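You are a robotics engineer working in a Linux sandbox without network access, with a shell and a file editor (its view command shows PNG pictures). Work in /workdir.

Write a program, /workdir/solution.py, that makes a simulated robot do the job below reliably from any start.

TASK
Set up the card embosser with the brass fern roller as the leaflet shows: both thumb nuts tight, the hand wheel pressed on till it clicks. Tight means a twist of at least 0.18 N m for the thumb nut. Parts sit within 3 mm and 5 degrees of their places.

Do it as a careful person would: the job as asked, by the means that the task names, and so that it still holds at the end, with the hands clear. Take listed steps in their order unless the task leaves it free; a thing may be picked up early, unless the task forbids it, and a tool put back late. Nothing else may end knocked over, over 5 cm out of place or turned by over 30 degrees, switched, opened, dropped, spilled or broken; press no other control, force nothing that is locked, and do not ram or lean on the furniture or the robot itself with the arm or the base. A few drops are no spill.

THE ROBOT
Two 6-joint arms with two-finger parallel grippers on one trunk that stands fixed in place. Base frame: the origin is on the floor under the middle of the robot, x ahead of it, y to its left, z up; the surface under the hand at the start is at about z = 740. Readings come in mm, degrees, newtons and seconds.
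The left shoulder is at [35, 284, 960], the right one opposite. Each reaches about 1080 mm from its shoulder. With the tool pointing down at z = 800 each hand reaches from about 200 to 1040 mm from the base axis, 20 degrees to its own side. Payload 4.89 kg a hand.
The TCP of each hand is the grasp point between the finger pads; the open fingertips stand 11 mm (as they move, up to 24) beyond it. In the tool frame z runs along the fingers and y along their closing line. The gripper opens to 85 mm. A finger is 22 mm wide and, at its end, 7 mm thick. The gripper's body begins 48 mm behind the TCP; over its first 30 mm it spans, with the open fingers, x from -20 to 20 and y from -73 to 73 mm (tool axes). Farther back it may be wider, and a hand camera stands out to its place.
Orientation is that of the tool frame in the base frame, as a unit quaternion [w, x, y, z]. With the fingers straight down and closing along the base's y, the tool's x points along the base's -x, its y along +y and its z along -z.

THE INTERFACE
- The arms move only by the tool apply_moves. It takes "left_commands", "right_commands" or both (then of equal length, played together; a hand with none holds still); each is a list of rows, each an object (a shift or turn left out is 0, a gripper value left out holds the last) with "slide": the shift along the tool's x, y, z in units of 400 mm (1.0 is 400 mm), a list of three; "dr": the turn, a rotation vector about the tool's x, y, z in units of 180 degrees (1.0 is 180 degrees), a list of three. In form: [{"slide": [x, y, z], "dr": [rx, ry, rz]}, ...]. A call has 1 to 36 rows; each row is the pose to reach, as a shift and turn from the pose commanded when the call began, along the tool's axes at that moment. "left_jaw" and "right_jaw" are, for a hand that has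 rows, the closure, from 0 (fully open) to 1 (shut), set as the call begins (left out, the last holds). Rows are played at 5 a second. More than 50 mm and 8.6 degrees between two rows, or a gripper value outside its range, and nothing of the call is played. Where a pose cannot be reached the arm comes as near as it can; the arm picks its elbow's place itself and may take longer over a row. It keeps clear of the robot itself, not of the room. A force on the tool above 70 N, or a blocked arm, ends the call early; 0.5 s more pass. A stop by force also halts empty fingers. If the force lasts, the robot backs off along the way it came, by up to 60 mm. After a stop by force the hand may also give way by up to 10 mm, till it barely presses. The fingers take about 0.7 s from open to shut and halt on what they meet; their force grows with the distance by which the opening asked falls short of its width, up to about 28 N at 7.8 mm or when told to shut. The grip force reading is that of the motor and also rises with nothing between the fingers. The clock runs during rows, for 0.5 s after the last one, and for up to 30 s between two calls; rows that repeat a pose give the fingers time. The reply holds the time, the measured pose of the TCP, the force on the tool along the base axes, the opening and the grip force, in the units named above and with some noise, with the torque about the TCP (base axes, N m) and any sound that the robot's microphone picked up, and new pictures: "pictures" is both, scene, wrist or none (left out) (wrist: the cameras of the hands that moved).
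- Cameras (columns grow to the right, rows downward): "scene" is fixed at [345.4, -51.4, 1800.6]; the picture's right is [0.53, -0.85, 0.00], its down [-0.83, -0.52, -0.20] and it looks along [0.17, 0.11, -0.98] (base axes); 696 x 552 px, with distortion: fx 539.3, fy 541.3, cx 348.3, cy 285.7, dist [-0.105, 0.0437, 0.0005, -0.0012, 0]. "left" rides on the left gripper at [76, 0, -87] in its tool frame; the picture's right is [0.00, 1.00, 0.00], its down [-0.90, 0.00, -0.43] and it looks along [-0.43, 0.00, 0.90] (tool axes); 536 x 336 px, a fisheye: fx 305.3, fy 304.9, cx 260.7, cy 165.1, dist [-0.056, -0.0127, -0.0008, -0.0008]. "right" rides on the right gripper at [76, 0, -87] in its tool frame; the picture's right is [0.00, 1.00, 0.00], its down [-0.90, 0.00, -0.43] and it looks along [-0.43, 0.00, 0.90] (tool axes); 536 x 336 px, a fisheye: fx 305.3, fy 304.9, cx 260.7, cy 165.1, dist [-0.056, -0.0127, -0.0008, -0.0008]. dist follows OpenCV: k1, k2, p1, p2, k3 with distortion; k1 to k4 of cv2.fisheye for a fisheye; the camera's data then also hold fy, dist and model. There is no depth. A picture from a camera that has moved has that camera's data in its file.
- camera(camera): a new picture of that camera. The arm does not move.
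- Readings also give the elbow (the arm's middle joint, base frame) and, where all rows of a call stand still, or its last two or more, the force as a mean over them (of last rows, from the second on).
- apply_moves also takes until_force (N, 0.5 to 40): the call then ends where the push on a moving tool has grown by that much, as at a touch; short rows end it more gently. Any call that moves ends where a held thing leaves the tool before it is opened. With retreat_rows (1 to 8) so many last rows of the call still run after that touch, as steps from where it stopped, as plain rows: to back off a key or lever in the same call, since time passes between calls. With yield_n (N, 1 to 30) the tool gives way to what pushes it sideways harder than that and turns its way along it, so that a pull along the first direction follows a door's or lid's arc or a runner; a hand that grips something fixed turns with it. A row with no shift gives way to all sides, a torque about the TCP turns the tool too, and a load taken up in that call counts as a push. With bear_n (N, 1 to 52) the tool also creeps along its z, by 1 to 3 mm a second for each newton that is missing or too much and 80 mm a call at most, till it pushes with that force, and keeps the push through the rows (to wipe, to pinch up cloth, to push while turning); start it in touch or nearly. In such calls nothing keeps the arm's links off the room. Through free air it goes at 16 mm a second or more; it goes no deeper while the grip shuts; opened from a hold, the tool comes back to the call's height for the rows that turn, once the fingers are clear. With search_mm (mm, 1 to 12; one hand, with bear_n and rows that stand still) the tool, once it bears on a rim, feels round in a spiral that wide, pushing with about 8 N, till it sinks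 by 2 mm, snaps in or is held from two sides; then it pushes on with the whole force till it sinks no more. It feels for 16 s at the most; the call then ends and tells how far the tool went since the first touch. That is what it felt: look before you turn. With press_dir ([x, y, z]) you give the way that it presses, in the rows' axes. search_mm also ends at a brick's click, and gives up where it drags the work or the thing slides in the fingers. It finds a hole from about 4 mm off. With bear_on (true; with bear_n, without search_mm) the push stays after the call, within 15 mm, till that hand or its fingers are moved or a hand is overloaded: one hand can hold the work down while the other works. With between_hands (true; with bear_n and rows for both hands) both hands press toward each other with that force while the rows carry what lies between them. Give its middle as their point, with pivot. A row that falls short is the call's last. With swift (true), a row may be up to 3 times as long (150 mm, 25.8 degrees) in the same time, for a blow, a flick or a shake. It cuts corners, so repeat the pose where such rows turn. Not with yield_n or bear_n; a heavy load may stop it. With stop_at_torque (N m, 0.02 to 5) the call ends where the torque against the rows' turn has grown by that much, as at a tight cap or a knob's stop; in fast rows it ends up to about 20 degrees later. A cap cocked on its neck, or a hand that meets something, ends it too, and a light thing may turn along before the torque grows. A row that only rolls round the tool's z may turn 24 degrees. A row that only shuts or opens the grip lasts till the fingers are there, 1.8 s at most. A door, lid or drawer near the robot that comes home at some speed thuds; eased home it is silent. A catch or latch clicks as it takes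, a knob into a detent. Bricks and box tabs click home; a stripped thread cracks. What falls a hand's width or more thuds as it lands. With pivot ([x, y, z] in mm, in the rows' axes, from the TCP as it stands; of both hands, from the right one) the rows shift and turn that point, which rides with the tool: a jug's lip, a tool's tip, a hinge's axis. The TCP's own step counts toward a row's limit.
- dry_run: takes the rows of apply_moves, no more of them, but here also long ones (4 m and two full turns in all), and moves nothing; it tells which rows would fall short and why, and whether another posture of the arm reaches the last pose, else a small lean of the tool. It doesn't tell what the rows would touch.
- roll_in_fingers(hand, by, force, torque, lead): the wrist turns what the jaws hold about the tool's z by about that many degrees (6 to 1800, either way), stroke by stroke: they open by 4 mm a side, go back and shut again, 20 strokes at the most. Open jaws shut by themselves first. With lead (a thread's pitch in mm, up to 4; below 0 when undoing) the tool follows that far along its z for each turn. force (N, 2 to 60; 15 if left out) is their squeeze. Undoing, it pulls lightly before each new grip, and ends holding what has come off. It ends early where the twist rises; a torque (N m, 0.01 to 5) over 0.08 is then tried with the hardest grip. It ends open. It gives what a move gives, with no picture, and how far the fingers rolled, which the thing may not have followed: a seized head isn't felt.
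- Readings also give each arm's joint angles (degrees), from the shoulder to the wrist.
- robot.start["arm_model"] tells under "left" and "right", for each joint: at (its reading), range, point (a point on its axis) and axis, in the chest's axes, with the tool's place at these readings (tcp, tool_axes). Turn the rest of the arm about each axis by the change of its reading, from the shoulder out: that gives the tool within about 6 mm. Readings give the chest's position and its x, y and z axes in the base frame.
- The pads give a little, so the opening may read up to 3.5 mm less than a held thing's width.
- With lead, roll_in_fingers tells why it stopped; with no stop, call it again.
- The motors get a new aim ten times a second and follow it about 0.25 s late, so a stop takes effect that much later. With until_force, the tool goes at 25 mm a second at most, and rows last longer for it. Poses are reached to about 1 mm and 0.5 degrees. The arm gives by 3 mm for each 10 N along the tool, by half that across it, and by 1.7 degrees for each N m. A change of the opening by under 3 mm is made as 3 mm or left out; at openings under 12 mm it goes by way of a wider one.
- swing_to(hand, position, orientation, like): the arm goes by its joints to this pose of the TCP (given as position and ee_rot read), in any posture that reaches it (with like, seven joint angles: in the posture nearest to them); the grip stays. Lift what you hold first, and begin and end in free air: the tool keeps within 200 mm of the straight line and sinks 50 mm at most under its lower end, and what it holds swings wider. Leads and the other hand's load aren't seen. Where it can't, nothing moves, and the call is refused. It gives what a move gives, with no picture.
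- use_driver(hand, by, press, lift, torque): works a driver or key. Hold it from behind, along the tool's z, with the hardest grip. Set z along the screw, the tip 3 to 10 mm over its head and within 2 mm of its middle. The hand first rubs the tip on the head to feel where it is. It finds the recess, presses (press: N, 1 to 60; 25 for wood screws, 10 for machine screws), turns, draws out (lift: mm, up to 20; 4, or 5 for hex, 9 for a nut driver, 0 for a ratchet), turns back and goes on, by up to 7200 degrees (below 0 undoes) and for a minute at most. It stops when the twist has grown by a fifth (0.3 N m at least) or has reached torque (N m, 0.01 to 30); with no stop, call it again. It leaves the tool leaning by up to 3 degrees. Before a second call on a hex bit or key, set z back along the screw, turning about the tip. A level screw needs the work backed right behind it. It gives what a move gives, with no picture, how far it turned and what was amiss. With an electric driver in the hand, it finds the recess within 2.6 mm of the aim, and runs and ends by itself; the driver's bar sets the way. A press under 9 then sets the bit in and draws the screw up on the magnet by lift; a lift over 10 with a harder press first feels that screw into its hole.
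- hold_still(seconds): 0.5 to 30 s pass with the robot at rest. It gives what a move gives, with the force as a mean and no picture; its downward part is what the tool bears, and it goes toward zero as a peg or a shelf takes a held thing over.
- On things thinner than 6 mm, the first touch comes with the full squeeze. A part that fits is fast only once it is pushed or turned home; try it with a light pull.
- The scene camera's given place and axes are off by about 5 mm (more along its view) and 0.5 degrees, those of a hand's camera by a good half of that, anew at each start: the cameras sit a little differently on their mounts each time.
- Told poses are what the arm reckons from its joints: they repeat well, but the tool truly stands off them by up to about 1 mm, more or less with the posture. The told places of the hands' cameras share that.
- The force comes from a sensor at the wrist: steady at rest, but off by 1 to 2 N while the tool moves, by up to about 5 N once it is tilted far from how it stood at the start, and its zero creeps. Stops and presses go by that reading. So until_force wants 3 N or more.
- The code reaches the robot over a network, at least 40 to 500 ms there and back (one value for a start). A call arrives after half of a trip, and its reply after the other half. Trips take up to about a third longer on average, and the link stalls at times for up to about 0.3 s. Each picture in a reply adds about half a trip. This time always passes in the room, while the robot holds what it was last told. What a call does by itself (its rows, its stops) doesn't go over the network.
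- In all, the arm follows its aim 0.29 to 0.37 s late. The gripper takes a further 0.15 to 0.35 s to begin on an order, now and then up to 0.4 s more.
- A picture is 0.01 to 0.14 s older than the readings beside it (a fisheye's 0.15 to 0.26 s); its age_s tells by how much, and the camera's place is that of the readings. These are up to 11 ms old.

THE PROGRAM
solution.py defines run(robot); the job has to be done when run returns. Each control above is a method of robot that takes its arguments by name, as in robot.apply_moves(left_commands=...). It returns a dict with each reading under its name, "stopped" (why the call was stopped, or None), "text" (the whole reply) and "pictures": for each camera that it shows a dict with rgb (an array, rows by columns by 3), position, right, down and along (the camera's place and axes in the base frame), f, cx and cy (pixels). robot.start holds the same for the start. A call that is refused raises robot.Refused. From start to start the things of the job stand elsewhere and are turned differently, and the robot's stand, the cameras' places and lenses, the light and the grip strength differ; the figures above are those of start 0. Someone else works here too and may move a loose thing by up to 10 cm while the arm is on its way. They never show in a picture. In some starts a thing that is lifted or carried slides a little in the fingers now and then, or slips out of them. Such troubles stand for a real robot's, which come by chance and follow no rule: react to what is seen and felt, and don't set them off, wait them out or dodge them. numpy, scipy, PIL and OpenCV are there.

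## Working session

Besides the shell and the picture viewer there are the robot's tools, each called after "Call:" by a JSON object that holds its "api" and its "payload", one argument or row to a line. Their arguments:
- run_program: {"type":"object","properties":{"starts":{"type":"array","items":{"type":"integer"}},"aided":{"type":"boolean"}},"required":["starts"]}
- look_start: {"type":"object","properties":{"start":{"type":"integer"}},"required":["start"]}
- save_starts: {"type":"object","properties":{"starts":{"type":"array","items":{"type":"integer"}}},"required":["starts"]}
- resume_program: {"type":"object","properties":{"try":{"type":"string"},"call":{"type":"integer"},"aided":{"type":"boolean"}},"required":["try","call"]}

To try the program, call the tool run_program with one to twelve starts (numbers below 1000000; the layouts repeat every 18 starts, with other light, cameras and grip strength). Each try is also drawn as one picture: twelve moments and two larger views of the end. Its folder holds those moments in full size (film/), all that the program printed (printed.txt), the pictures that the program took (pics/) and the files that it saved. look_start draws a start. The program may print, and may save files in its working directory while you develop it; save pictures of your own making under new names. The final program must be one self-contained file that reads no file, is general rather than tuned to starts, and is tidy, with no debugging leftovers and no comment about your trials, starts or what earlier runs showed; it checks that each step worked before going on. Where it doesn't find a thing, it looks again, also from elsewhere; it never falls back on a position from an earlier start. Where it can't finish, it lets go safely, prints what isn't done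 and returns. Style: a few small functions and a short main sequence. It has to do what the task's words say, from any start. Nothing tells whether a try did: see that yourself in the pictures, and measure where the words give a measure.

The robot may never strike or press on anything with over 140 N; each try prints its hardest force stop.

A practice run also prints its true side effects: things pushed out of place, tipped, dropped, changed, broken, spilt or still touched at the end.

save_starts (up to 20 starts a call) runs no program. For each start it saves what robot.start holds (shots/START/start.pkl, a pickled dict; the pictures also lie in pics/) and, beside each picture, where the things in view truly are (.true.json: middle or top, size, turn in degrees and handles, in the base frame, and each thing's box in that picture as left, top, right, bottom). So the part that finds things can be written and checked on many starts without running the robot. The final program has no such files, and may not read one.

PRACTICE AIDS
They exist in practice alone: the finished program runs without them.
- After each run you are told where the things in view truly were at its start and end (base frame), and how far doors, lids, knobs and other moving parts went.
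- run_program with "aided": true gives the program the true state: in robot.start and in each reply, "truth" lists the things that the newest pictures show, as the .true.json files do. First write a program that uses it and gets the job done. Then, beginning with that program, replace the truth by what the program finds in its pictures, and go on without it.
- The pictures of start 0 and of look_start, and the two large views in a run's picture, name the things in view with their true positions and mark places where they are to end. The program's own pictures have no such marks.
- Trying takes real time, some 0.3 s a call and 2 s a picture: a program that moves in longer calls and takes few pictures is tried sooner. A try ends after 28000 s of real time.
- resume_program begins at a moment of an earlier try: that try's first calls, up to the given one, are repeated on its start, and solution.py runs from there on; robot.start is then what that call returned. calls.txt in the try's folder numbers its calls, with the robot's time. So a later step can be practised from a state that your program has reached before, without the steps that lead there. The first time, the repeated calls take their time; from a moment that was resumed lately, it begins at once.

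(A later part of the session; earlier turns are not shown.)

```bash
cd /workdir; ls; cp -r src src_028; wc -l src/*.py; cat src/a_geom.py src/b_parts.py
```

```text
__pycache__
build.sh
dev
exp.sh
pics
runs
shots
show_truth.py
solution.py
src
src_016
src_020
src_023
src_old
start0
  127 src/a_geom.py
  178 src/b_parts.py
  253 src/c_vision.py
  162 src/d_arm.py
  208 src/e_bench.py
  142 src/f_plan.py
  304 src/g_job.py
  101 src/z_dev.py
 1475 total
"""Sets up the card embosser as its leaflet shows.

Parts are found by fitting their outlines in the hand cameras' pictures. Lengths are in mm, angles in
degrees, and a pose is a 4 x 4 matrix. Each part's axes are those it has in the finished embosser:
x away from the robot, y to the left along the rollers, z up.
"""
import copy
from contextlib import suppress
from dataclasses import dataclass
from functools import cached_property, lru_cache
from itertools import chain, islice, product

import cv2
import numpy as np
from numpy.linalg import inv, norm
from scipy.spatial import ConvexHull
from scipy.spatial.transform import Rotation


class Trouble(Exception):
    """A step did not work."""


# ---------------------------------------------------------------- geometry

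def pose(shift=(0, 0, 0), turn=(0, 0, 0)):
    T = np.eye(4)
    T[:3, :3] = cv2.Rodrigues(np.radians(turn, dtype=float))[0]
    T[:3, 3] = shift
    return T


def about(axis, angle):
    return pose(turn=angle * np.eye(3)['xyz'.index(axis)])


def carry(T, points):
    return np.asarray(points, float) @ T[:3, :3].T + T[:3, 3]


def turn_of(T):
    return np.degrees(cv2.Rodrigues(T[:3, :3].copy())[0].ravel())


def angle_between(a, b):
    return np.degrees(np.arccos(np.clip(np.dot(a, b) / norm(a) / norm(b), -1, 1)))


def apart(A, B):
    return norm(A[:3, 3] - B[:3, 3])


def raised(T, height):
    return pose((0, 0, height)) @ T


def backed(T, distance):
    return T @ pose((0, 0, -distance))


def box(x, y, z):
    return np.array(list(product(x, y, z)), float)


def drum(axis, radii, levels, middle=(0, 0), sides=32):
    a = np.arange(sides) * 2 * np.pi / sides
    rings = [np.insert(middle + r * np.c_[np.cos(a), np.sin(a)], 'xyz'.index(axis), h, axis=1)
             for r, h in zip(np.broadcast_to(radii, len(levels)), levels)]
    return np.vstack(rings)


def skin(x, y, z, step=8):
    """Points all over a box."""
    grid = box(*[np.linspace(a, b, int(abs(b - a) / step) + 2) for a, b in (x, y, z)])
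    return grid[((grid == grid.min(0)) | (grid == grid.max(0))).any(1)]


class Solid:
    """A convex body. Its paint names the colour by which its outline is found; faces across the bare
    axis don't have that colour."""

    def __init__(self, points, paint=None, bare=None):
        self.points, self.paint = np.array(points, float), paint
        self.low, self.high = self.points.min(0), self.points.max(0)
        hull = ConvexHull(self.points)
        faces = hull.equations
        self.planes = np.unique(faces.round(6), axis=0)
        edges = np.array([(*np.delete(hull.simplices[i], k), i, j)
                          for i, others in enumerate(hull.neighbors) for k, j in enumerate(others)
                          if j > i and faces[i, :3] @ faces[j, :3] < 0.9999])
        if bare:
            faces[abs(faces[:, 'xyz'.index(bare)]) > 0.99] = (0, 0, 0, -1)
        self.edges, self.edge_faces = edges[:, :2], faces[edges[:, 2:]]

    def at(self, T):
        moved, back = copy.copy(self), inv(T)
        moved.points = carry(T, self.points)
        moved.low, moved.high = moved.points.min(0), moved.points.max(0)
        moved.planes, moved.edge_faces = self.planes @ back, self.edge_faces @ back
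        return moved

    def gap(self, points, most):
        """How far the nearest point is outside the body, counted up to the given most."""
        near = points[((points > self.low - most) & (points < self.high + most)).all(1)]
        return (near @ self.planes[:, :3].T + self.planes[:, 3]).max(1).min(initial=most)

    def crossing(self, eye, points, grow=0.0):
        """Where the sight lines enter the body (1 is at the point), or infinity where they miss it."""
        start = self.planes[:, :3] @ eye + self.planes[:, 3] - grow
        slope = (points - eye) @ self.planes[:, :3].T
        t = -start / np.where(abs(slope) < 1e-9, 1e-9, slope)
        enter, leave = np.where(slope < 0, t, -np.inf).max(1), np.where(slope >= 0, t, np.inf).min(1)
        return np.where((enter < leave) & (leave > 0), enter, np.inf)


def placed(solids, T):
    return [solid.at(T) for solid in solids]


def clearance(points, solids, most=20.0):
    low, high = points.min(0) - most, points.max(0) + most
    return min((s.gap(points, most) for s in solids if (s.low < high).all() and (s.high > low).all()), default=most)


def first_crossing(solids, eye, points, grow=0.0):
    points = np.atleast_2d(points)
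    return np.min([np.full(len(points), np.inf)] + [s.crossing(eye, points, grow) for s in solids], axis=0)


# ---------------------------------------------------------------- the embosser and its parts

TABLE = 740
UP = np.array([0, 0, 1])
DOWN = about('y', 180)
SIDES = (1, -1)
POST = ((10.75, 11), (10.75, 111.7), (13.2, 114.1), (28.7, 114.1), (28.7, 11))
FOOT = ((28.7, 11), (28.7, 49.5), (37.8, 11))
FRAME = ([Solid(box((-49.6, 49.6), (-74.6, 74.6), (0, 11)), 'green')]
         + [Solid(box((-10.75, 10.75), (v * 48.3, v * 61.8), (11, 34)), 'green') for v in SIDES]
         + [Solid([(u * x, v * y, z) for x, z in shape for y in (48.3, 61.8)], 'green')
            for shape, u, v in product((POST, FOOT), SIDES, SIDES)]
         + [Solid(drum('z', 4.3, (11, 13.8), (u * 40.1, v * 30.2), 12), 'steel') for u, v in product(SIDES, SIDES)]
         + [Solid(drum('z', 3, (114, 127.3), (v * 20, v * 55), 12), 'steel') for v in SIDES])
LEAFLET = [Solid([(x, y, z) for x, z in ((0, 4), (149, 266), (153, 264), (4, 2)) for y in (-210, 210)], 'steel')]
LEAFLET_BULK = [Solid([(x, y, z) for x, z in ((-2, 0), (149, 268), (175, 255), (28, 0)) for y in (-210, 210)]),
                Solid(box((0, 193), (-210, 210), (0, 4))), Solid(box((60, 193), (-150, 150), (0, 105)))]
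TABLE_TOP = Solid(box((0, 1500), (-1500, 1500), (0, TABLE)))
# In the frame's axes: the corners of the bench it is bolted to, with a margin, the wall, and the room it takes when finished.
BENCH = np.array([(-200, -510), (300, 510)])
WALL = Solid(box((311, 700), (-900, 900), (-100, 900)))
ASSEMBLED = Solid(box((-33, 33), (-68, 68), (0, 144)))
# Round the fern roller: its cradle with the spare roller. Round the wheel: its chock.
CRADLE = [Solid(box((-102, 102), (v * 49, v * 64), (-32, 3))) for v in SIDES] + [
    Solid(drum('y', 18, (-63, 63), (72, 0), 12))]
CHOCK = [Solid(box((u * 21, u * 33), (-23, 23), (-32, -20))) for u in SIDES]


def fingertip(width):
    """How far the fingertips stand beyond the TCP at this opening."""
    return np.sqrt(57.15 ** 2 - (width / 2 - 5.3) ** 2) - 32.4


@dataclass(eq=False)
class Grip:
    tool: np.ndarray    # the TCP in the part's axes
    width: float
    cost: float

    @property
    def opening(self):
        return self.width + 12

    @cached_property
    def tips(self):
        outer = self.opening / 2 + 7.5
        return carry(self.tool, box((-11, 11), (-outer, outer), [fingertip(self.width)]))


def grips(middle, width, yaws, leans, depths, shifts=(0,), cost=0):
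    """Grips across a point of a part. The fingers close along the part's y turned by yaw and lean about that
    line; their tips reach beyond the point by depth, and stand beside it by shift."""
    return [Grip(pose(middle) @ about('z', yaw) @ about('y', -lean) @ DOWN @ pose((shift, 0, depth - fingertip(width))),
                 width, cost + abs(shift) + 3 * max(8 - depth, 0))
            for yaw, lean, depth, shift in product(yaws, leans, depths, shifts)]


@dataclass(eq=False)
class Kind:
    name: str
    solids: list        # it is found by the paint of the first, or else by a black one
    axis: str           # a turn about this axis by a multiple of the step leaves it the same
    step: int
    rests: list         # ways to lie on the table, handiest first: (tilt, spin, span of distinct headings)
    fitting: list       # grips with which it can be fitted
    moving: list        # grips with which it can be moved or turned over
    entry: float        # this far short of its seat it is clear of the embosser
    slack: float = 0    # this far short of its seat it may sit before it is fastened
    stand: float = 0    # its height in its cradle or chock

    @cached_property
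    def marks(self):
        paints = [solid.paint for solid in self.solids if solid is self.solids[0] or solid.paint == 'black']
        return {paint: np.vstack([solid.points for solid in self.solids if solid.paint == paint]) for paint in paints}

    @property
    def paint(self):
        return self.solids[0].paint

    @property
    def body(self):
        return self.marks[self.paint]

    @cached_property
    def turns(self):
        return [about(self.axis, angle) for angle in range(0, 360, self.step)]

    @cached_property
    def corners(self):
        return np.vstack([solid.points for solid in self.solids])

    @cached_property
    def skin(self):
        return np.vstack([skin(*zip(solid.low, solid.high)) for solid in self.solids])

    def askance(self, A, B):
        """The angle between its axis in one pose and in another."""
        return angle_between(*(T[:3, 'xyz'.index(self.axis)] for T in (A, B)))

    def lying(self, tilt, spin):
        """Its pose at rest on a table at height 0."""
        T = about('x', tilt) @ about('z', spin)
        return raised(T, -carry(T, self.corners)[:, 2].min())


def roller(name, paint, stub, span, entry):
    solids = [Solid(drum('y', (17, 17.9, 17.9, 17), (-42.1, -41.2, 41.2, 42.1)), paint)] + [
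        Solid(drum('y', radius, ends), 'steel', 'y') for radius, ends in [(12, (-47, 47)), (9.8, (-63, 63))] + stub]
    across = [(0, 0, 0), 36, (90, -90)]
    return Kind(name, solids, 'y', 10, [(0, 0, span)], grips(*across, (0, 15, -15), [9]),
                grips(*across, range(-45, 46, 15), [9]), entry, stand=32)


ALL_ROUND = range(0, 360, 15)
RUBBER = roller('rubber roller', 'black', [(4.5, (-79.5, 0))], 360, 82)
FERN = roller('fern roller', 'brass', [], 180, 46)
BLOCK = Kind('pressure block',
             [Solid(box((-9.8, 9.8), (-7.6, 7.6), (0.2, 23.7)), 'red')]
             + [Solid(box((-14.8, 14.8), (v * 7.6, v * 10.6), (4.1, 23.7)), 'red') for v in SIDES],
             'z', 180, [(0, 0, 180), (90, 90, 360), (90, 0, 360), (180, 0, 180)],
             grips((0, 0, 19), 21, [0], range(-20, 21, 10), (8, 6)),
             grips((0, 0, 14), 21, [0], ALL_ROUND, (8, 5, 2), (0, 3, -3))
             + grips((0, 0, 14), 30, [90], ALL_ROUND, (8, 5, 2), (0, 3, -3), cost=5), 25)
BRIDGE = Kind('bridge plate',
              [Solid(box((-29.1, 29.1), (-66, 66), (7.9, 8)), 'steel'), Solid(box((-28, 28), (-65, 65), (0, 1))),
               Solid(box((-6.7, 6.7), (-27.4, 27.4), (8, 29)), 'black')]
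              + [Solid(drum('z', 3.75, (8.5, 8.51), (v * 20, v * 55), 12), 'dark') for v in SIDES],
              'z', 180, [(0, 0, 180)],
              grips((0, 0, 20), 14, [90], range(-20, 21, 10), (9, 6)),
              grips((0, 0, 20), 14, [90], ALL_ROUND, (9, 6, 3, 0))
              + grips((0, 0, 20), 56, [0], ALL_ROUND, (9, 6, 3, 0), cost=10), 14)
NUT = Kind('thumb nut',
           [Solid(drum('z', 12.9, (4.9, 15)), 'yellow'), Solid(drum('z', 7, (0, 4.9), sides=16), 'yellow')]
           + [Solid(drum('z', 3.1, (z, z + 0.01), sides=16), 'dark') for z in (15.5, -0.5)],
           'z', 15, [(0, 0, 10), (90, 0, 360), (180, 0, 10)],
           grips((0, 0, 10), 25, [0], [0], [7]),
           grips((0, 0, 10), 25, [0], ALL_ROUND, (6, 3, 0), (0, 3, -3, 6, -6)), 6, slack=6)
WHEEL = Kind('hand wheel',
             [Solid(drum('y', (22.8, 25.7, 25.7), (-11, -8.1, 11)), 'red'),
              Solid(drum('y', 9.5, (-11.6, -11.5), sides=16), 'yellow'),
              Solid(drum('y', 5, (11.5, 11.6), sides=16), 'dark')],
             'y', 10, [(0, 0, 360), (-90, 0, 10), (90, 0, 10)],
             grips((0, -3, 0), 52, [90], (20, 30, 45), (9, 5, 2)) + grips((0, -3, 0), 52, [90], [15], (5, 2), cost=10)
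             + grips((0, -3, 0), 52, [-90], (-20, -30, -45), (9, 5, 2), cost=20),
             grips((0, 0, 0), 52, [90], ALL_ROUND, (9, 5, 1)) + grips((0, 0, 14), 22, (0, 180), [0], [10]),
             18, slack=8, stand=32)
# Shut fingers with the edge of their tips on the middle of the wheel's cap.
PRESSING = grips((0, -11.6, 0), 0, [90], (35, 45), [0], [11])
STANDS = {FERN: CRADLE, WHEEL: CHOCK}

# The leaflet's steps: each part and its seat in the frame's axes.
STEPS = ([(RUBBER, pose((0, 0, 44))), (FERN, pose((0, 0, 80)))]
         + [(BLOCK, pose((0, v * 55, 90))) for v in SIDES] + [(BRIDGE, pose((0, 0, 114.5)))]
         + [(NUT, pose((v * 20, v * 55, 122.5))) for v in SIDES] + [(WHEEL, pose((0, -77, 44)))])


def way_in(kind, seat, distance):
    """Where a part is this far short of its seat: the wheel comes from the side, the others from above."""
    return seat @ pose((0, -distance, 0)) if kind is WHEEL else raised(seat, distance)


@dataclass(eq=False)
class Part:
    kind: Kind
    at: np.ndarray
    score: float = 0.0      # how well it matched the pictures
    fast: bool = False      # tightened or clicked home
    frame: np.ndarray = None    # the embosser's frame as reckoned by the hand that saw it last

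    @property
    def solids(self):
        return placed(self.kind.solids, self.at)

    @property
    def middle(self):
        return carry(self.at, self.kind.body).mean(0)
```

```bash
cd /workdir; cat src/c_vision.py src/d_arm.py
```

```text
# ---------------------------------------------------------------- seeing

WOOD = np.float32([182, 145, 96])


def tints(rgb):
    """How red, how blue and how light the colours are."""
    log = np.log(rgb + 6)
    return log[..., 0] - log[..., 1], log[..., 2] - log[..., 1], log.mean(-1)


def balanced(rgb):
    """The picture, made good where its red is burnt out, and with the bench's wood in its usual colour."""
    rgb = rgb.astype(np.float32)
    burnt = (rgb[..., 0] > 248) & (rgb[..., 2] < 200)
    rgb[burnt, 0] = np.maximum(rgb[burnt, 0], 1.25 * rgb[burnt, 1])
    red, blue, _ = tints(rgb)
    wood = rgb[(abs(red - 0.25) < 0.2) & (abs(blue + 0.45) < 0.25)]
    return rgb * WOOD / np.float32(np.percentile(wood, 80, axis=0)) if len(wood) > 3000 else rgb


def camera_axes(picture, origin):
    axes = Rotation.from_matrix(np.array([picture[k] for k in ('right', 'down', 'along')]).T)
    return pose(origin, axes.as_rotvec(degrees=True))


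class View:
    """A hand camera's picture. The mount leads from the TCP to the camera; the fingers hide some of it."""

    def __init__(self, picture, tcp, mount, fingers):
        self.lens, self.mount, self.fingers = picture, mount, fingers
        self.image = cv2.GaussianBlur(balanced(picture['rgb']), (0, 0), 0.6)
        self.told = camera_axes(picture, tcp)

    @property
    def at(self):
        return self.told @ self.mount

    @property
    def eye(self):
        return self.at[:3, 3]

    def pixels(self, points):
        """Where points, given in the camera's axes, show in the picture."""
        lens, r = self.lens, np.hypot(points[:, 0], points[:, 1]) + 1e-9
        angle = np.minimum(np.arctan2(r, points[:, 2]), 1.4)
        scale = angle * np.polyval([*lens['dist'][::-1], 1], angle ** 2) / r
        return (lens['cx'], lens['cy']) + points[:, :2] * scale[:, None] * (lens['f'], lens['fy'])

    def ray(self, pixel):
        lens = self.lens
        K = np.array([[lens['f'], 0, lens['cx']], [0, lens['fy'], lens['cy']], [0, 0, 1]])
        flat = cv2.fisheye.undistortPoints(np.array([[pixel]], float), K, np.array(lens['dist'], float))[0, 0]
        return self.at[:3, :3] @ (*flat, 1)

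    def on_level(self, pixel, height):
        """The point at this height that a pixel shows."""
        ray = self.ray(pixel)
        return self.eye + ray * (height - self.eye[2]) / min(ray[2], -1e-3)

    def shape(self, points):
        """The convex outline that points make in the picture."""
        return cv2.convexHull(self.pixels(carry(inv(self.at), points)).astype(np.float32))

    def inside(self, pixels):
        return ((pixels > 3) & (pixels < np.array(self.image.shape[1::-1]) - 4)).all(1)


def likeness(rgb, paint):
    """From 0 to 1: how much the colours look like this paint rather than like the bench's wood."""
    red, blue, light = tints(rgb)
    grey = np.minimum((blue - red + 0.45) / 0.25, (red + 0.3) / 0.15)
    green = np.minimum((-red - 0.1) / 0.25, (0.15 - blue) / 0.1)
    return np.clip({
        'red': (red - 0.5) / 0.35,
        'yellow': (-blue - red - 0.3) / 0.5,
        'brass': (-blue - red - 0.26) / 0.2,
        'steel': grey,
        'black': np.minimum(grey, (4.75 - light) / 0.4),
        'pure green': green,
        'green': np.maximum(green, np.minimum((0.2 - red) / 0.12, (4.7 - light) / 0.4)),
    }[paint], 0, 1)


def outline(solids, eye, blockers):
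    """Points on the visible outline of each painted solid, with the way along it and the way inward."""
    for solid in solids:
        facing = solid.edge_faces[..., :3] @ eye + solid.edge_faces[..., 3] > 0
        ends = solid.points[solid.edges[facing[:, 0] != facing[:, 1]]]
        if solid.paint is None or not len(ends):
            continue
        counts = np.maximum(1, (norm(ends[:, 1] - ends[:, 0], axis=1) / 2).astype(int))
        share = np.concatenate([(np.arange(n) + 0.5) / n for n in counts])[:, None]
        first, last = np.repeat(ends, counts, axis=0).transpose(1, 0, 2)
        points = first + share * (last - first)
        shows = first_crossing(blockers, eye, points, 1.0) > 1
        for other in solids:
            if other is not solid:
                shows &= other.crossing(eye, points, 0.4) > (1e9 if other.paint == solid.paint else 1)
        if shows.any():
            yield solid.paint, points[shows], (last - first)[shows], (solid.points.mean(0) - points)[shows]


def edges_near(view, solids, T, reach, blockers):
    """For the model at T in the camera's axes: its outline's points in the picture, their paints, the
    picture's edge near each and that edge's normal, which is zero where there is none."""
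    steps = np.arange(-reach - 2, reach + 2.1, 0.5)
    found = [(np.zeros((0, 3)), np.zeros(0, str), np.zeros((0, 2)), np.zeros((0, 2)))]
    for paint, points, along, inward in outline(solids, inv(T)[:3, 3], blockers):
        here, ahead, within = (view.pixels(carry(T, points + 0.01 * way)) for way in (0, along, inward))
        normal = (ahead - here)[:, ::-1] * (1, -1)
        normal *= (np.sign(((here - within) * normal).sum(1)) / (norm(normal, axis=1) + 1e-12))[:, None]
        line = (here[:, None] + steps[:, None] * normal[:, None]).astype(np.float32)
        colours = cv2.remap(view.image, line, None, cv2.INTER_LINEAR, borderMode=cv2.BORDER_REPLICATE)
        like = -tints(colours)[2] if paint == 'dark' else likeness(colours, paint)
        if paint == 'brass':    # the etched fern has other colours, but none of them is green
            green = likeness(colours, 'pure green')
            like = np.where(green[:, -1:] > 0.5, 1 - green, like)
        leaves = np.clip(like[:, 1:-9] - like[:, 9:-1], 0, 1)
        slope = norm(colours[:, 5:-3] - colours[:, 3:-5], axis=2)
        before, peak, after = slope[:, :-2], slope[:, 1:-1], slope[:, 2:]
        merit = peak * leaves * ((peak >= before) & (peak >= after) & (peak > 5) & (leaves > 0.25))
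        best = np.arange(len(points)), merit.argmax(1)
        bend = np.minimum(before[best] - 2 * peak[best] + after[best], -1e-6)
        offset = steps[best[1] + 5] + 0.25 * np.clip((before[best] - after[best]) / bend, -1, 1)
        columns = points, np.full(len(points), paint), here + offset[:, None] * normal, normal * (merit[best] > 0)[:, None]
        found.append([column[view.inside(here)] for column in columns])
    return [np.concatenate(column) for column in zip(*found)]


def fit(views, solids, T, spread, reaches, blockers=(), axes=None, mount_spread=(0,) * 6):
    """Moves the model from T till its outline lies on the pictures' edges. The spreads say how far each
    shift and turn is expected to be off: of the model, in the given axes or else in the base's, and of the
    camera's mount. Gives the pose and the share of the outline that was matched."""
    scale = np.array([*spread, *mount_spread], float)
    free = np.flatnonzero(scale)
    axes = pose(T[:3, 3]) if axes is None else axes
    hiding = [placed([*blockers, *view.fingers], inv(T)) for view in views]

    def unpack(x):
        change = np.zeros(12)
        change[free] = x * scale[free]
        return axes @ pose(change[:3], change[3:6]) @ inv(axes) @ T, pose(change[6:9], change[9:])

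    def misses(x):
        model, mount = unpack(x)
        return np.concatenate([((view.pixels(carry(inv(view.at @ mount) @ model, points)) - edge) * normal).sum(1)
                               for view, (points, _, edge, normal) in zip(views, matches)])

    x = np.zeros(len(free))
    for reach in reaches:
        model, mount = unpack(x)
        matches = [edges_near(view, solids, inv(view.at @ mount) @ model, reach, hides) for view, hides in zip(views, hiding)]
        for tolerance in reach * np.array([1, 0.5, 0.3, 0.2]):
            miss = misses(x)
            slopes = np.array([(misses(x + 1e-3 * unit) - miss) / 1e-3 for unit in np.eye(len(x))])
            weight = 200 * len(views) / max(len(miss), 40) / (1 + (miss / tolerance) ** 2)
            x -= np.linalg.solve(slopes * weight @ slopes.T + np.eye(len(x)), slopes * weight @ miss + x)
    _, paints, _, normals = (np.concatenate(column) for column in zip(*matches))
    hits = [((abs(misses(x)) < 1) & normals.any(1))[paints == paint] for paint in set(paints)]
    score = sum(hit.mean() * min(len(hit), 30) for hit in hits) / max(sum(min(len(hit), 30) for hit in hits), 20)
    model, mount = unpack(x)
    if any(mount_spread):
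        views[0].mount[:] = views[0].mount @ mount
    return model, score


def blobs(view, paint):
    """The convex outlines of the picture's patches of this paint."""
    mask = (likeness(view.image, paint) > 0.5).astype(np.uint8)
    if paint == 'brass':
        mask = cv2.morphologyEx(mask, cv2.MORPH_CLOSE, np.ones((7, 7), np.uint8))
    mask = cv2.morphologyEx(mask, cv2.MORPH_OPEN, np.ones((3, 3), np.uint8))
    contours = cv2.findContours(mask, cv2.RETR_EXTERNAL, cv2.CHAIN_APPROX_NONE)[0]
    return [cv2.convexHull(c).astype(np.float32) for c in contours if cv2.contourArea(c) > 30]


def middle(polygon):
    m = cv2.moments(polygon)
    return np.array([m['m10'], m['m01']]) / max(m['m00'], 1e-9)


def overlap(a, b):
    both = cv2.intersectConvexConvex(a, b)[0]
    return both / max(cv2.contourArea(a) + cv2.contourArea(b) - both, 1)


def lay_on(view, blob, corners, T):
    """Shifts a body level from T so that it shows over the blob. Gives its pose and the overlap."""
    centre = carry(T, corners).mean(0)
    goal = view.on_level(middle(blob), centre[2])
    T = pose(goal - centre) @ T
    T = pose(goal - view.on_level(middle(view.shape(carry(T, corners))), centre[2])) @ T
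    return T, overlap(view.shape(carry(T, corners)), blob)


def headings(view, blob, corners, rest, span):
    """The poses, turned from this rest on the table, that cover a blob better than their neighbours."""
    if lay_on(view, blob, corners, raised(rest, TABLE))[1] < 0.2:
        return []
    laid = [lay_on(view, blob, corners, pose((0, 0, TABLE), (0, 0, yaw)) @ rest) for yaw in range(-span // 2, span // 2, 10)]
    cover = np.array([share for _, share in laid])
    peaks = (cover >= np.roll(cover, 1)) & (cover >= np.roll(cover, -1)) & (cover > max(cover.max() - 0.1, 0.45))
    return [laid[i] for i in np.flatnonzero(peaks)]


def resting(views, kind, shows, blockers):
    """The parts of this kind that the pictures show at rest on the table or in their stands."""
    rests = [(pose(kind.stand * UP), kind.rests[0][2])] * bool(kind.stand)
    rests += [(kind.lying(tilt, spin), span) for tilt, spin, span in kind.rests]
    rests = [(rest, span, 0.9 if rank else 1) for rank, (rest, span) in enumerate(rests)]
    parts = []
    for view, (paint, corners) in product(views, kind.marks.items()):
        for blob in blobs(view, paint):
            point = view.on_level(middle(blob), TABLE + 15)
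            if shows(view, point) and not any(p.score > 0.7 and norm(p.at[:2, 3] - point[:2]) < 20 for p in parts):
                for rest, span, likely in rests:
                    for T, cover in headings(view, blob, corners, rest, span):
                        T, score = fit(views, kind.solids, T, (8, 8, 0.6, 0, 0, 8), (6, 3, 2), blockers)
                        T[2, 3] = TABLE + rest[2, 3]
                        parts.append(Part(kind, T, likely * score * min(cover / 0.75, 1)))
    return parts


def askew(views, kind, shows, blockers):
    """The parts of this kind that two pictures show lying anyhow."""
    parts, centre = [], (kind.body.min(0) + kind.body.max(0)) / 2
    attitudes = [pose(turn=turn) @ pose(-centre) for turn in Rotation.random(1200).as_rotvec(degrees=True)]
    for pair in product(*(blobs(view, kind.paint) for view in views)):
        rays = np.array([view.ray(middle(blob)) for view, blob in zip(views, pair)])
        lengths = np.linalg.lstsq(rays.T * SIDES, views[1].eye - views[0].eye, rcond=None)[0]
        ends = [view.eye + length * ray for view, length, ray in zip(views, lengths, rays)]
        point = np.mean(ends, axis=0)

        def cover(T):
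            return np.mean([overlap(view.shape(carry(T, kind.body) + point), blob) for view, blob in zip(views, pair)])

        if (norm(ends[0] - ends[1]) < np.ptp(kind.body, axis=0).max() / 3 and all(shows(view, point) for view in views)
                and max(map(cover, attitudes[:30])) > 0.25):
            for T in sorted(attitudes, key=cover)[-20:]:
                parts.append(Part(kind, *fit(views, kind.solids, pose(point) @ T, (6, 6, 6, 12, 12, 12), (10, 6, 3, 2), blockers)))
    return parts


def distinct(parts):
    """Of parts that are said to lie in one place, the best seen one."""
    kept = []
    for part in sorted(parts, key=lambda part: -part.score):
        if part.score > 0.3 and all(norm(part.middle[:2] - other.middle[:2]) > 22 for other in kept):
            kept.append(part)
    return kept


# ---------------------------------------------------------------- the arms

REACH = 810         # upper arm and forearm, a little short of straight
MOST_LEAN = 63
CAMERA = pose((76, 0, -87), (0, -25.5, 0))
BALL = np.array([p / norm(p) for p in box(*[(-1, 0, 1)] * 3) if p.any()])
DETOURS = sorted(box((0, -60, -140, -240), (0, -80, 80), (0, 40, 100, 170, 260)), key=norm)


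@lru_cache
def hand_skin(width):
    """Points all over the gripper at this opening, in the tool's axes."""
    tip, half = fingertip(width), width / 2
    boxes = [((-20, 20), (-60 - half / 3, 60 + half / 3), (-96, -50)), ((-56, -30), (-19, 19), (-123, -85)),
             ((62, 97), (-14, 14), (-118, -85))]
    for s in SIDES:
        boxes += [((-11, 11), (s * half, s * (half + 7.5)), (tip - 38, tip)),
                  ((-9, 9), (s * (half + 7), s * (half + 14)), (tip - 40, tip - 6)),
                  ((-17, 17), (s * half, s * (half + 32)), (tip - 70, tip - 43))]
    return np.vstack([skin(*b) for b in boxes] + [drum('z', 38, range(-200, -100, 12), sides=16)])


def aimed(place, yaw=0, lean=0):
    """A tool pose that points down, turned by yaw and then leaning ahead."""
    return pose(place) @ about('z', yaw) @ about('y', -lean) @ DOWN


def lean_of(T):
    return angle_between(T[:3, 2], -UP)


class Hand:
    def __init__(self, robot, name):
        self.robot, self.name, self.side = robot, name, 1 if name == 'left' else -1
        self.base = np.add(robot.start['chest position'], robot.start['arm_model'][name]['point'][0])
        self.home = aimed((440, self.side * 470, 1060))
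        self.frame = None               # the embosser's frame as this hand reckons it
        self.load = self.hold = None    # the part it holds, and that part's pose in the tool's axes
        self.lost = None                # a part that has just slipped out
        self.read(robot.start)
        self.mount = inv(camera_axes(self.picture, self.at[:3, 3])) @ camera_axes(self.picture, self.picture['position'])

    def read(self, reply):
        w, *xyz = reply[self.name + '_ee_rot']
        self.at = pose(reply[self.name + '_position'], Rotation.from_quat([*xyz, w]).as_rotvec(degrees=True))
        self.width = reply[self.name + '_gripper_width']
        self.force = np.array(reply[self.name + '_force'])
        self.torque = np.array(reply[self.name + '_ft_torque'])
        self.stopped, self.heard = reply.get('stopped'), str(reply.get('heard', ''))
        self.picture = reply.get('pictures', {}).get(self.name)
        self.reply = reply  #DEV

    def heading(self, T):
        """The way the arm points, seen from above, at a tool pose."""
        x, y = (T[:3, 3] - 242 * T[:3, 2] - self.base)[:2]
        return np.degrees(np.arctan2(y, x) + self.side * np.arcsin(min(134 / np.hypot(x, y), 1)))

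    def roll(self, T):
        """How far the last joint is turned from its middle at a tool pose."""
        yaw = np.degrees(np.arctan2(-T[1, 0] - T[0, 1], T[1, 1] - T[0, 0]))
        return (yaw - self.heading(T) + 180) % 360 - 180

    def wrist(self, T):
        """The wrist's three joints at a tool pose, outermost first."""
        heading = np.radians(self.heading(T))
        across = np.array([-np.sin(heading), np.cos(heading), 0])
        outer, ahead = T[:3, 3] - 242 * T[:3, 2], np.cross(T[:3, 2], across)
        second = outer - 100 * ahead / norm(ahead)
        return np.array([outer, second, second + self.side * 134 * across])

    def stretch(self, T):
        return norm(self.wrist(T)[2] - self.base)

    def effort(self, T):
        """What a tool pose costs in stretch, lean and roll; infinite where the arm can't take it."""
        stretch, lean, roll = self.stretch(T), lean_of(T), abs(self.roll(T))
        if stretch > REACH or lean > MOST_LEAN or roll > 155:
            return np.inf
        return stretch / 30 + max(stretch - 770, 0) / 3 + lean / 2 + roll / 15

    def room(self, T, width, obstacles, load=()):
        """How much room the hand, its wrist and its load have at a tool pose."""
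        bodies = carry(T, np.vstack([hand_skin(round(width)), *load])), np.vstack(self.wrist(T)[:, None] + 64 * BALL)
        return min(clearance(points, obstacles) for points in bodies)

    def line(self, A, B, step=40):
        """Poses from A to B that are one row apart. The wrist unwinds rather than pass through its limit."""
        def numbers(T):
            axis = np.cross(-UP, T[:3, 2])
            return np.r_[T[:3, 3], axis / (norm(axis) + 1e-12) * lean_of(T), self.heading(T) + self.roll(T)]
        a, b = numbers(A), numbers(B)
        count = int(max(norm((b - a)[:3]) / step, (norm((b - a)[3:6]) + abs(b - a)[6]) / 8)) + 1
        return [pose(x[:3], x[3:6]) @ about('z', x[6]) @ DOWN for x in np.linspace(a, b, count + 1)[1:]]

    def drawn_in(self, T):
        """The pose, moved toward the shoulder as far as is needed to reach it."""
        inward = np.r_[(self.base - T[:3, 3])[:2], 0]
        for _ in range(4):
            T = pose(max(self.stretch(T) - REACH + 3, 0) * inward / norm(inward)) @ T
        return T

    def route(self, goal, width, obstacles):
        """The shortest way to the goal, with two corners at most, that keeps clear of the obstacles.
        It passes close to them only near its ends, unless there is no other way."""
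        load = [carry(self.hold, self.load.kind.skin)] if self.load else []
        ends = [(T, self.room(T, width, obstacles, load)) for T in (self.at, goal)]

        def clear(A, B, margin):
            return all(self.stretch(T) < REACH + 4 and self.room(T, width, obstacles, load)
                       >= min(margin, *(room - 1 + max(apart(T, end) - 20, 0) / 8 for end, room in ends))
                       for T in self.line(A, B, 15))

        corners = [[end] + [self.drawn_in(pose(shift) @ end) for shift in DETOURS[1:]] for end, _ in ends]
        reached = lru_cache(None)(lambda end, i, margin: i == 0 or clear(corners[end][0], corners[end][i], margin))
        ways = [((i, j), (self.at, A, B, goal)) for (i, A), (j, B) in product(*map(enumerate, corners))]
        ways.sort(key=lambda way: sum(map(apart, way[1], way[1][1:])))
        for margin, ((i, j), stops) in product((15, 6), ways):
            if reached(0, i, margin) and reached(1, j, margin) and clear(*stops[1:3], margin):
                return [T for A, B in zip(stops, stops[1:]) if A is not B for T in self.line(A, B) + [B]]
        raise Trouble(f'the {self.name} hand has no clear way')

    def play(self, poses, width=None, **options):
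        """Moves through the poses, and stops early where the robot does."""
        if width is not None:
            options[self.name + '_jaw'] = float(np.clip((84.8 - width) / 84.8, 0, 1))
        for first in range(0, len(poses), 36):
            steps = [inv(self.at) @ T for T in poses[first:first + 36]]
            rows = [{'slide': list(T[:3, 3] / 400), 'dr': list(turn_of(T) / 180)} for T in steps]
            try:
                self.read(self.robot.apply_moves(**{self.name + '_commands': rows}, **options))
            except self.robot.Refused as refusal:
                raise Trouble(f'a move was refused: {refusal}')
            if self.stopped or self.heard:  #DEV
                log('   stopped:', str(self.stopped)[:100], self.heard)  #DEV
            if self.load and (self.width < 8 or 'left the tool' in str(self.stopped)):
                self.lost, self.load = self.load, None
                self.lost.at = self.at @ self.hold
                raise Trouble(f'the {self.lost.kind.name} slipped out of the fingers')
            if self.stopped:
                break

    def go(self, goal, step=40, **options):
        self.play(self.line(self.at, goal, step) + [goal], **options)

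    def settle(self, goal):
        """Goes to a pose, and corrects what is left of the error."""
        for _ in range(3):
            self.go(goal, step=15)
            if apart(self.at, goal) < 0.4:
                break

    def bear(self, force, way, **options):
        self.play([self.at] * 8, bear_n=force, press_dir=list(self.at[:3, :3].T @ way), **options)

    def look(self):
        self.play([self.at], pictures='wrist')
        tip, half = fingertip(self.width), self.width / 2
        fingers = [Solid(box((-w, w), (s * half, s * (half + thick)), z)).at(self.at) for s in SIDES
                   for w, thick, z in ((11, 12, (tip - 40, tip)), (18, 32, (tip - 80, tip - 38)))]
        return View(self.picture, self.at[:3, 3], self.mount, fingers)
```

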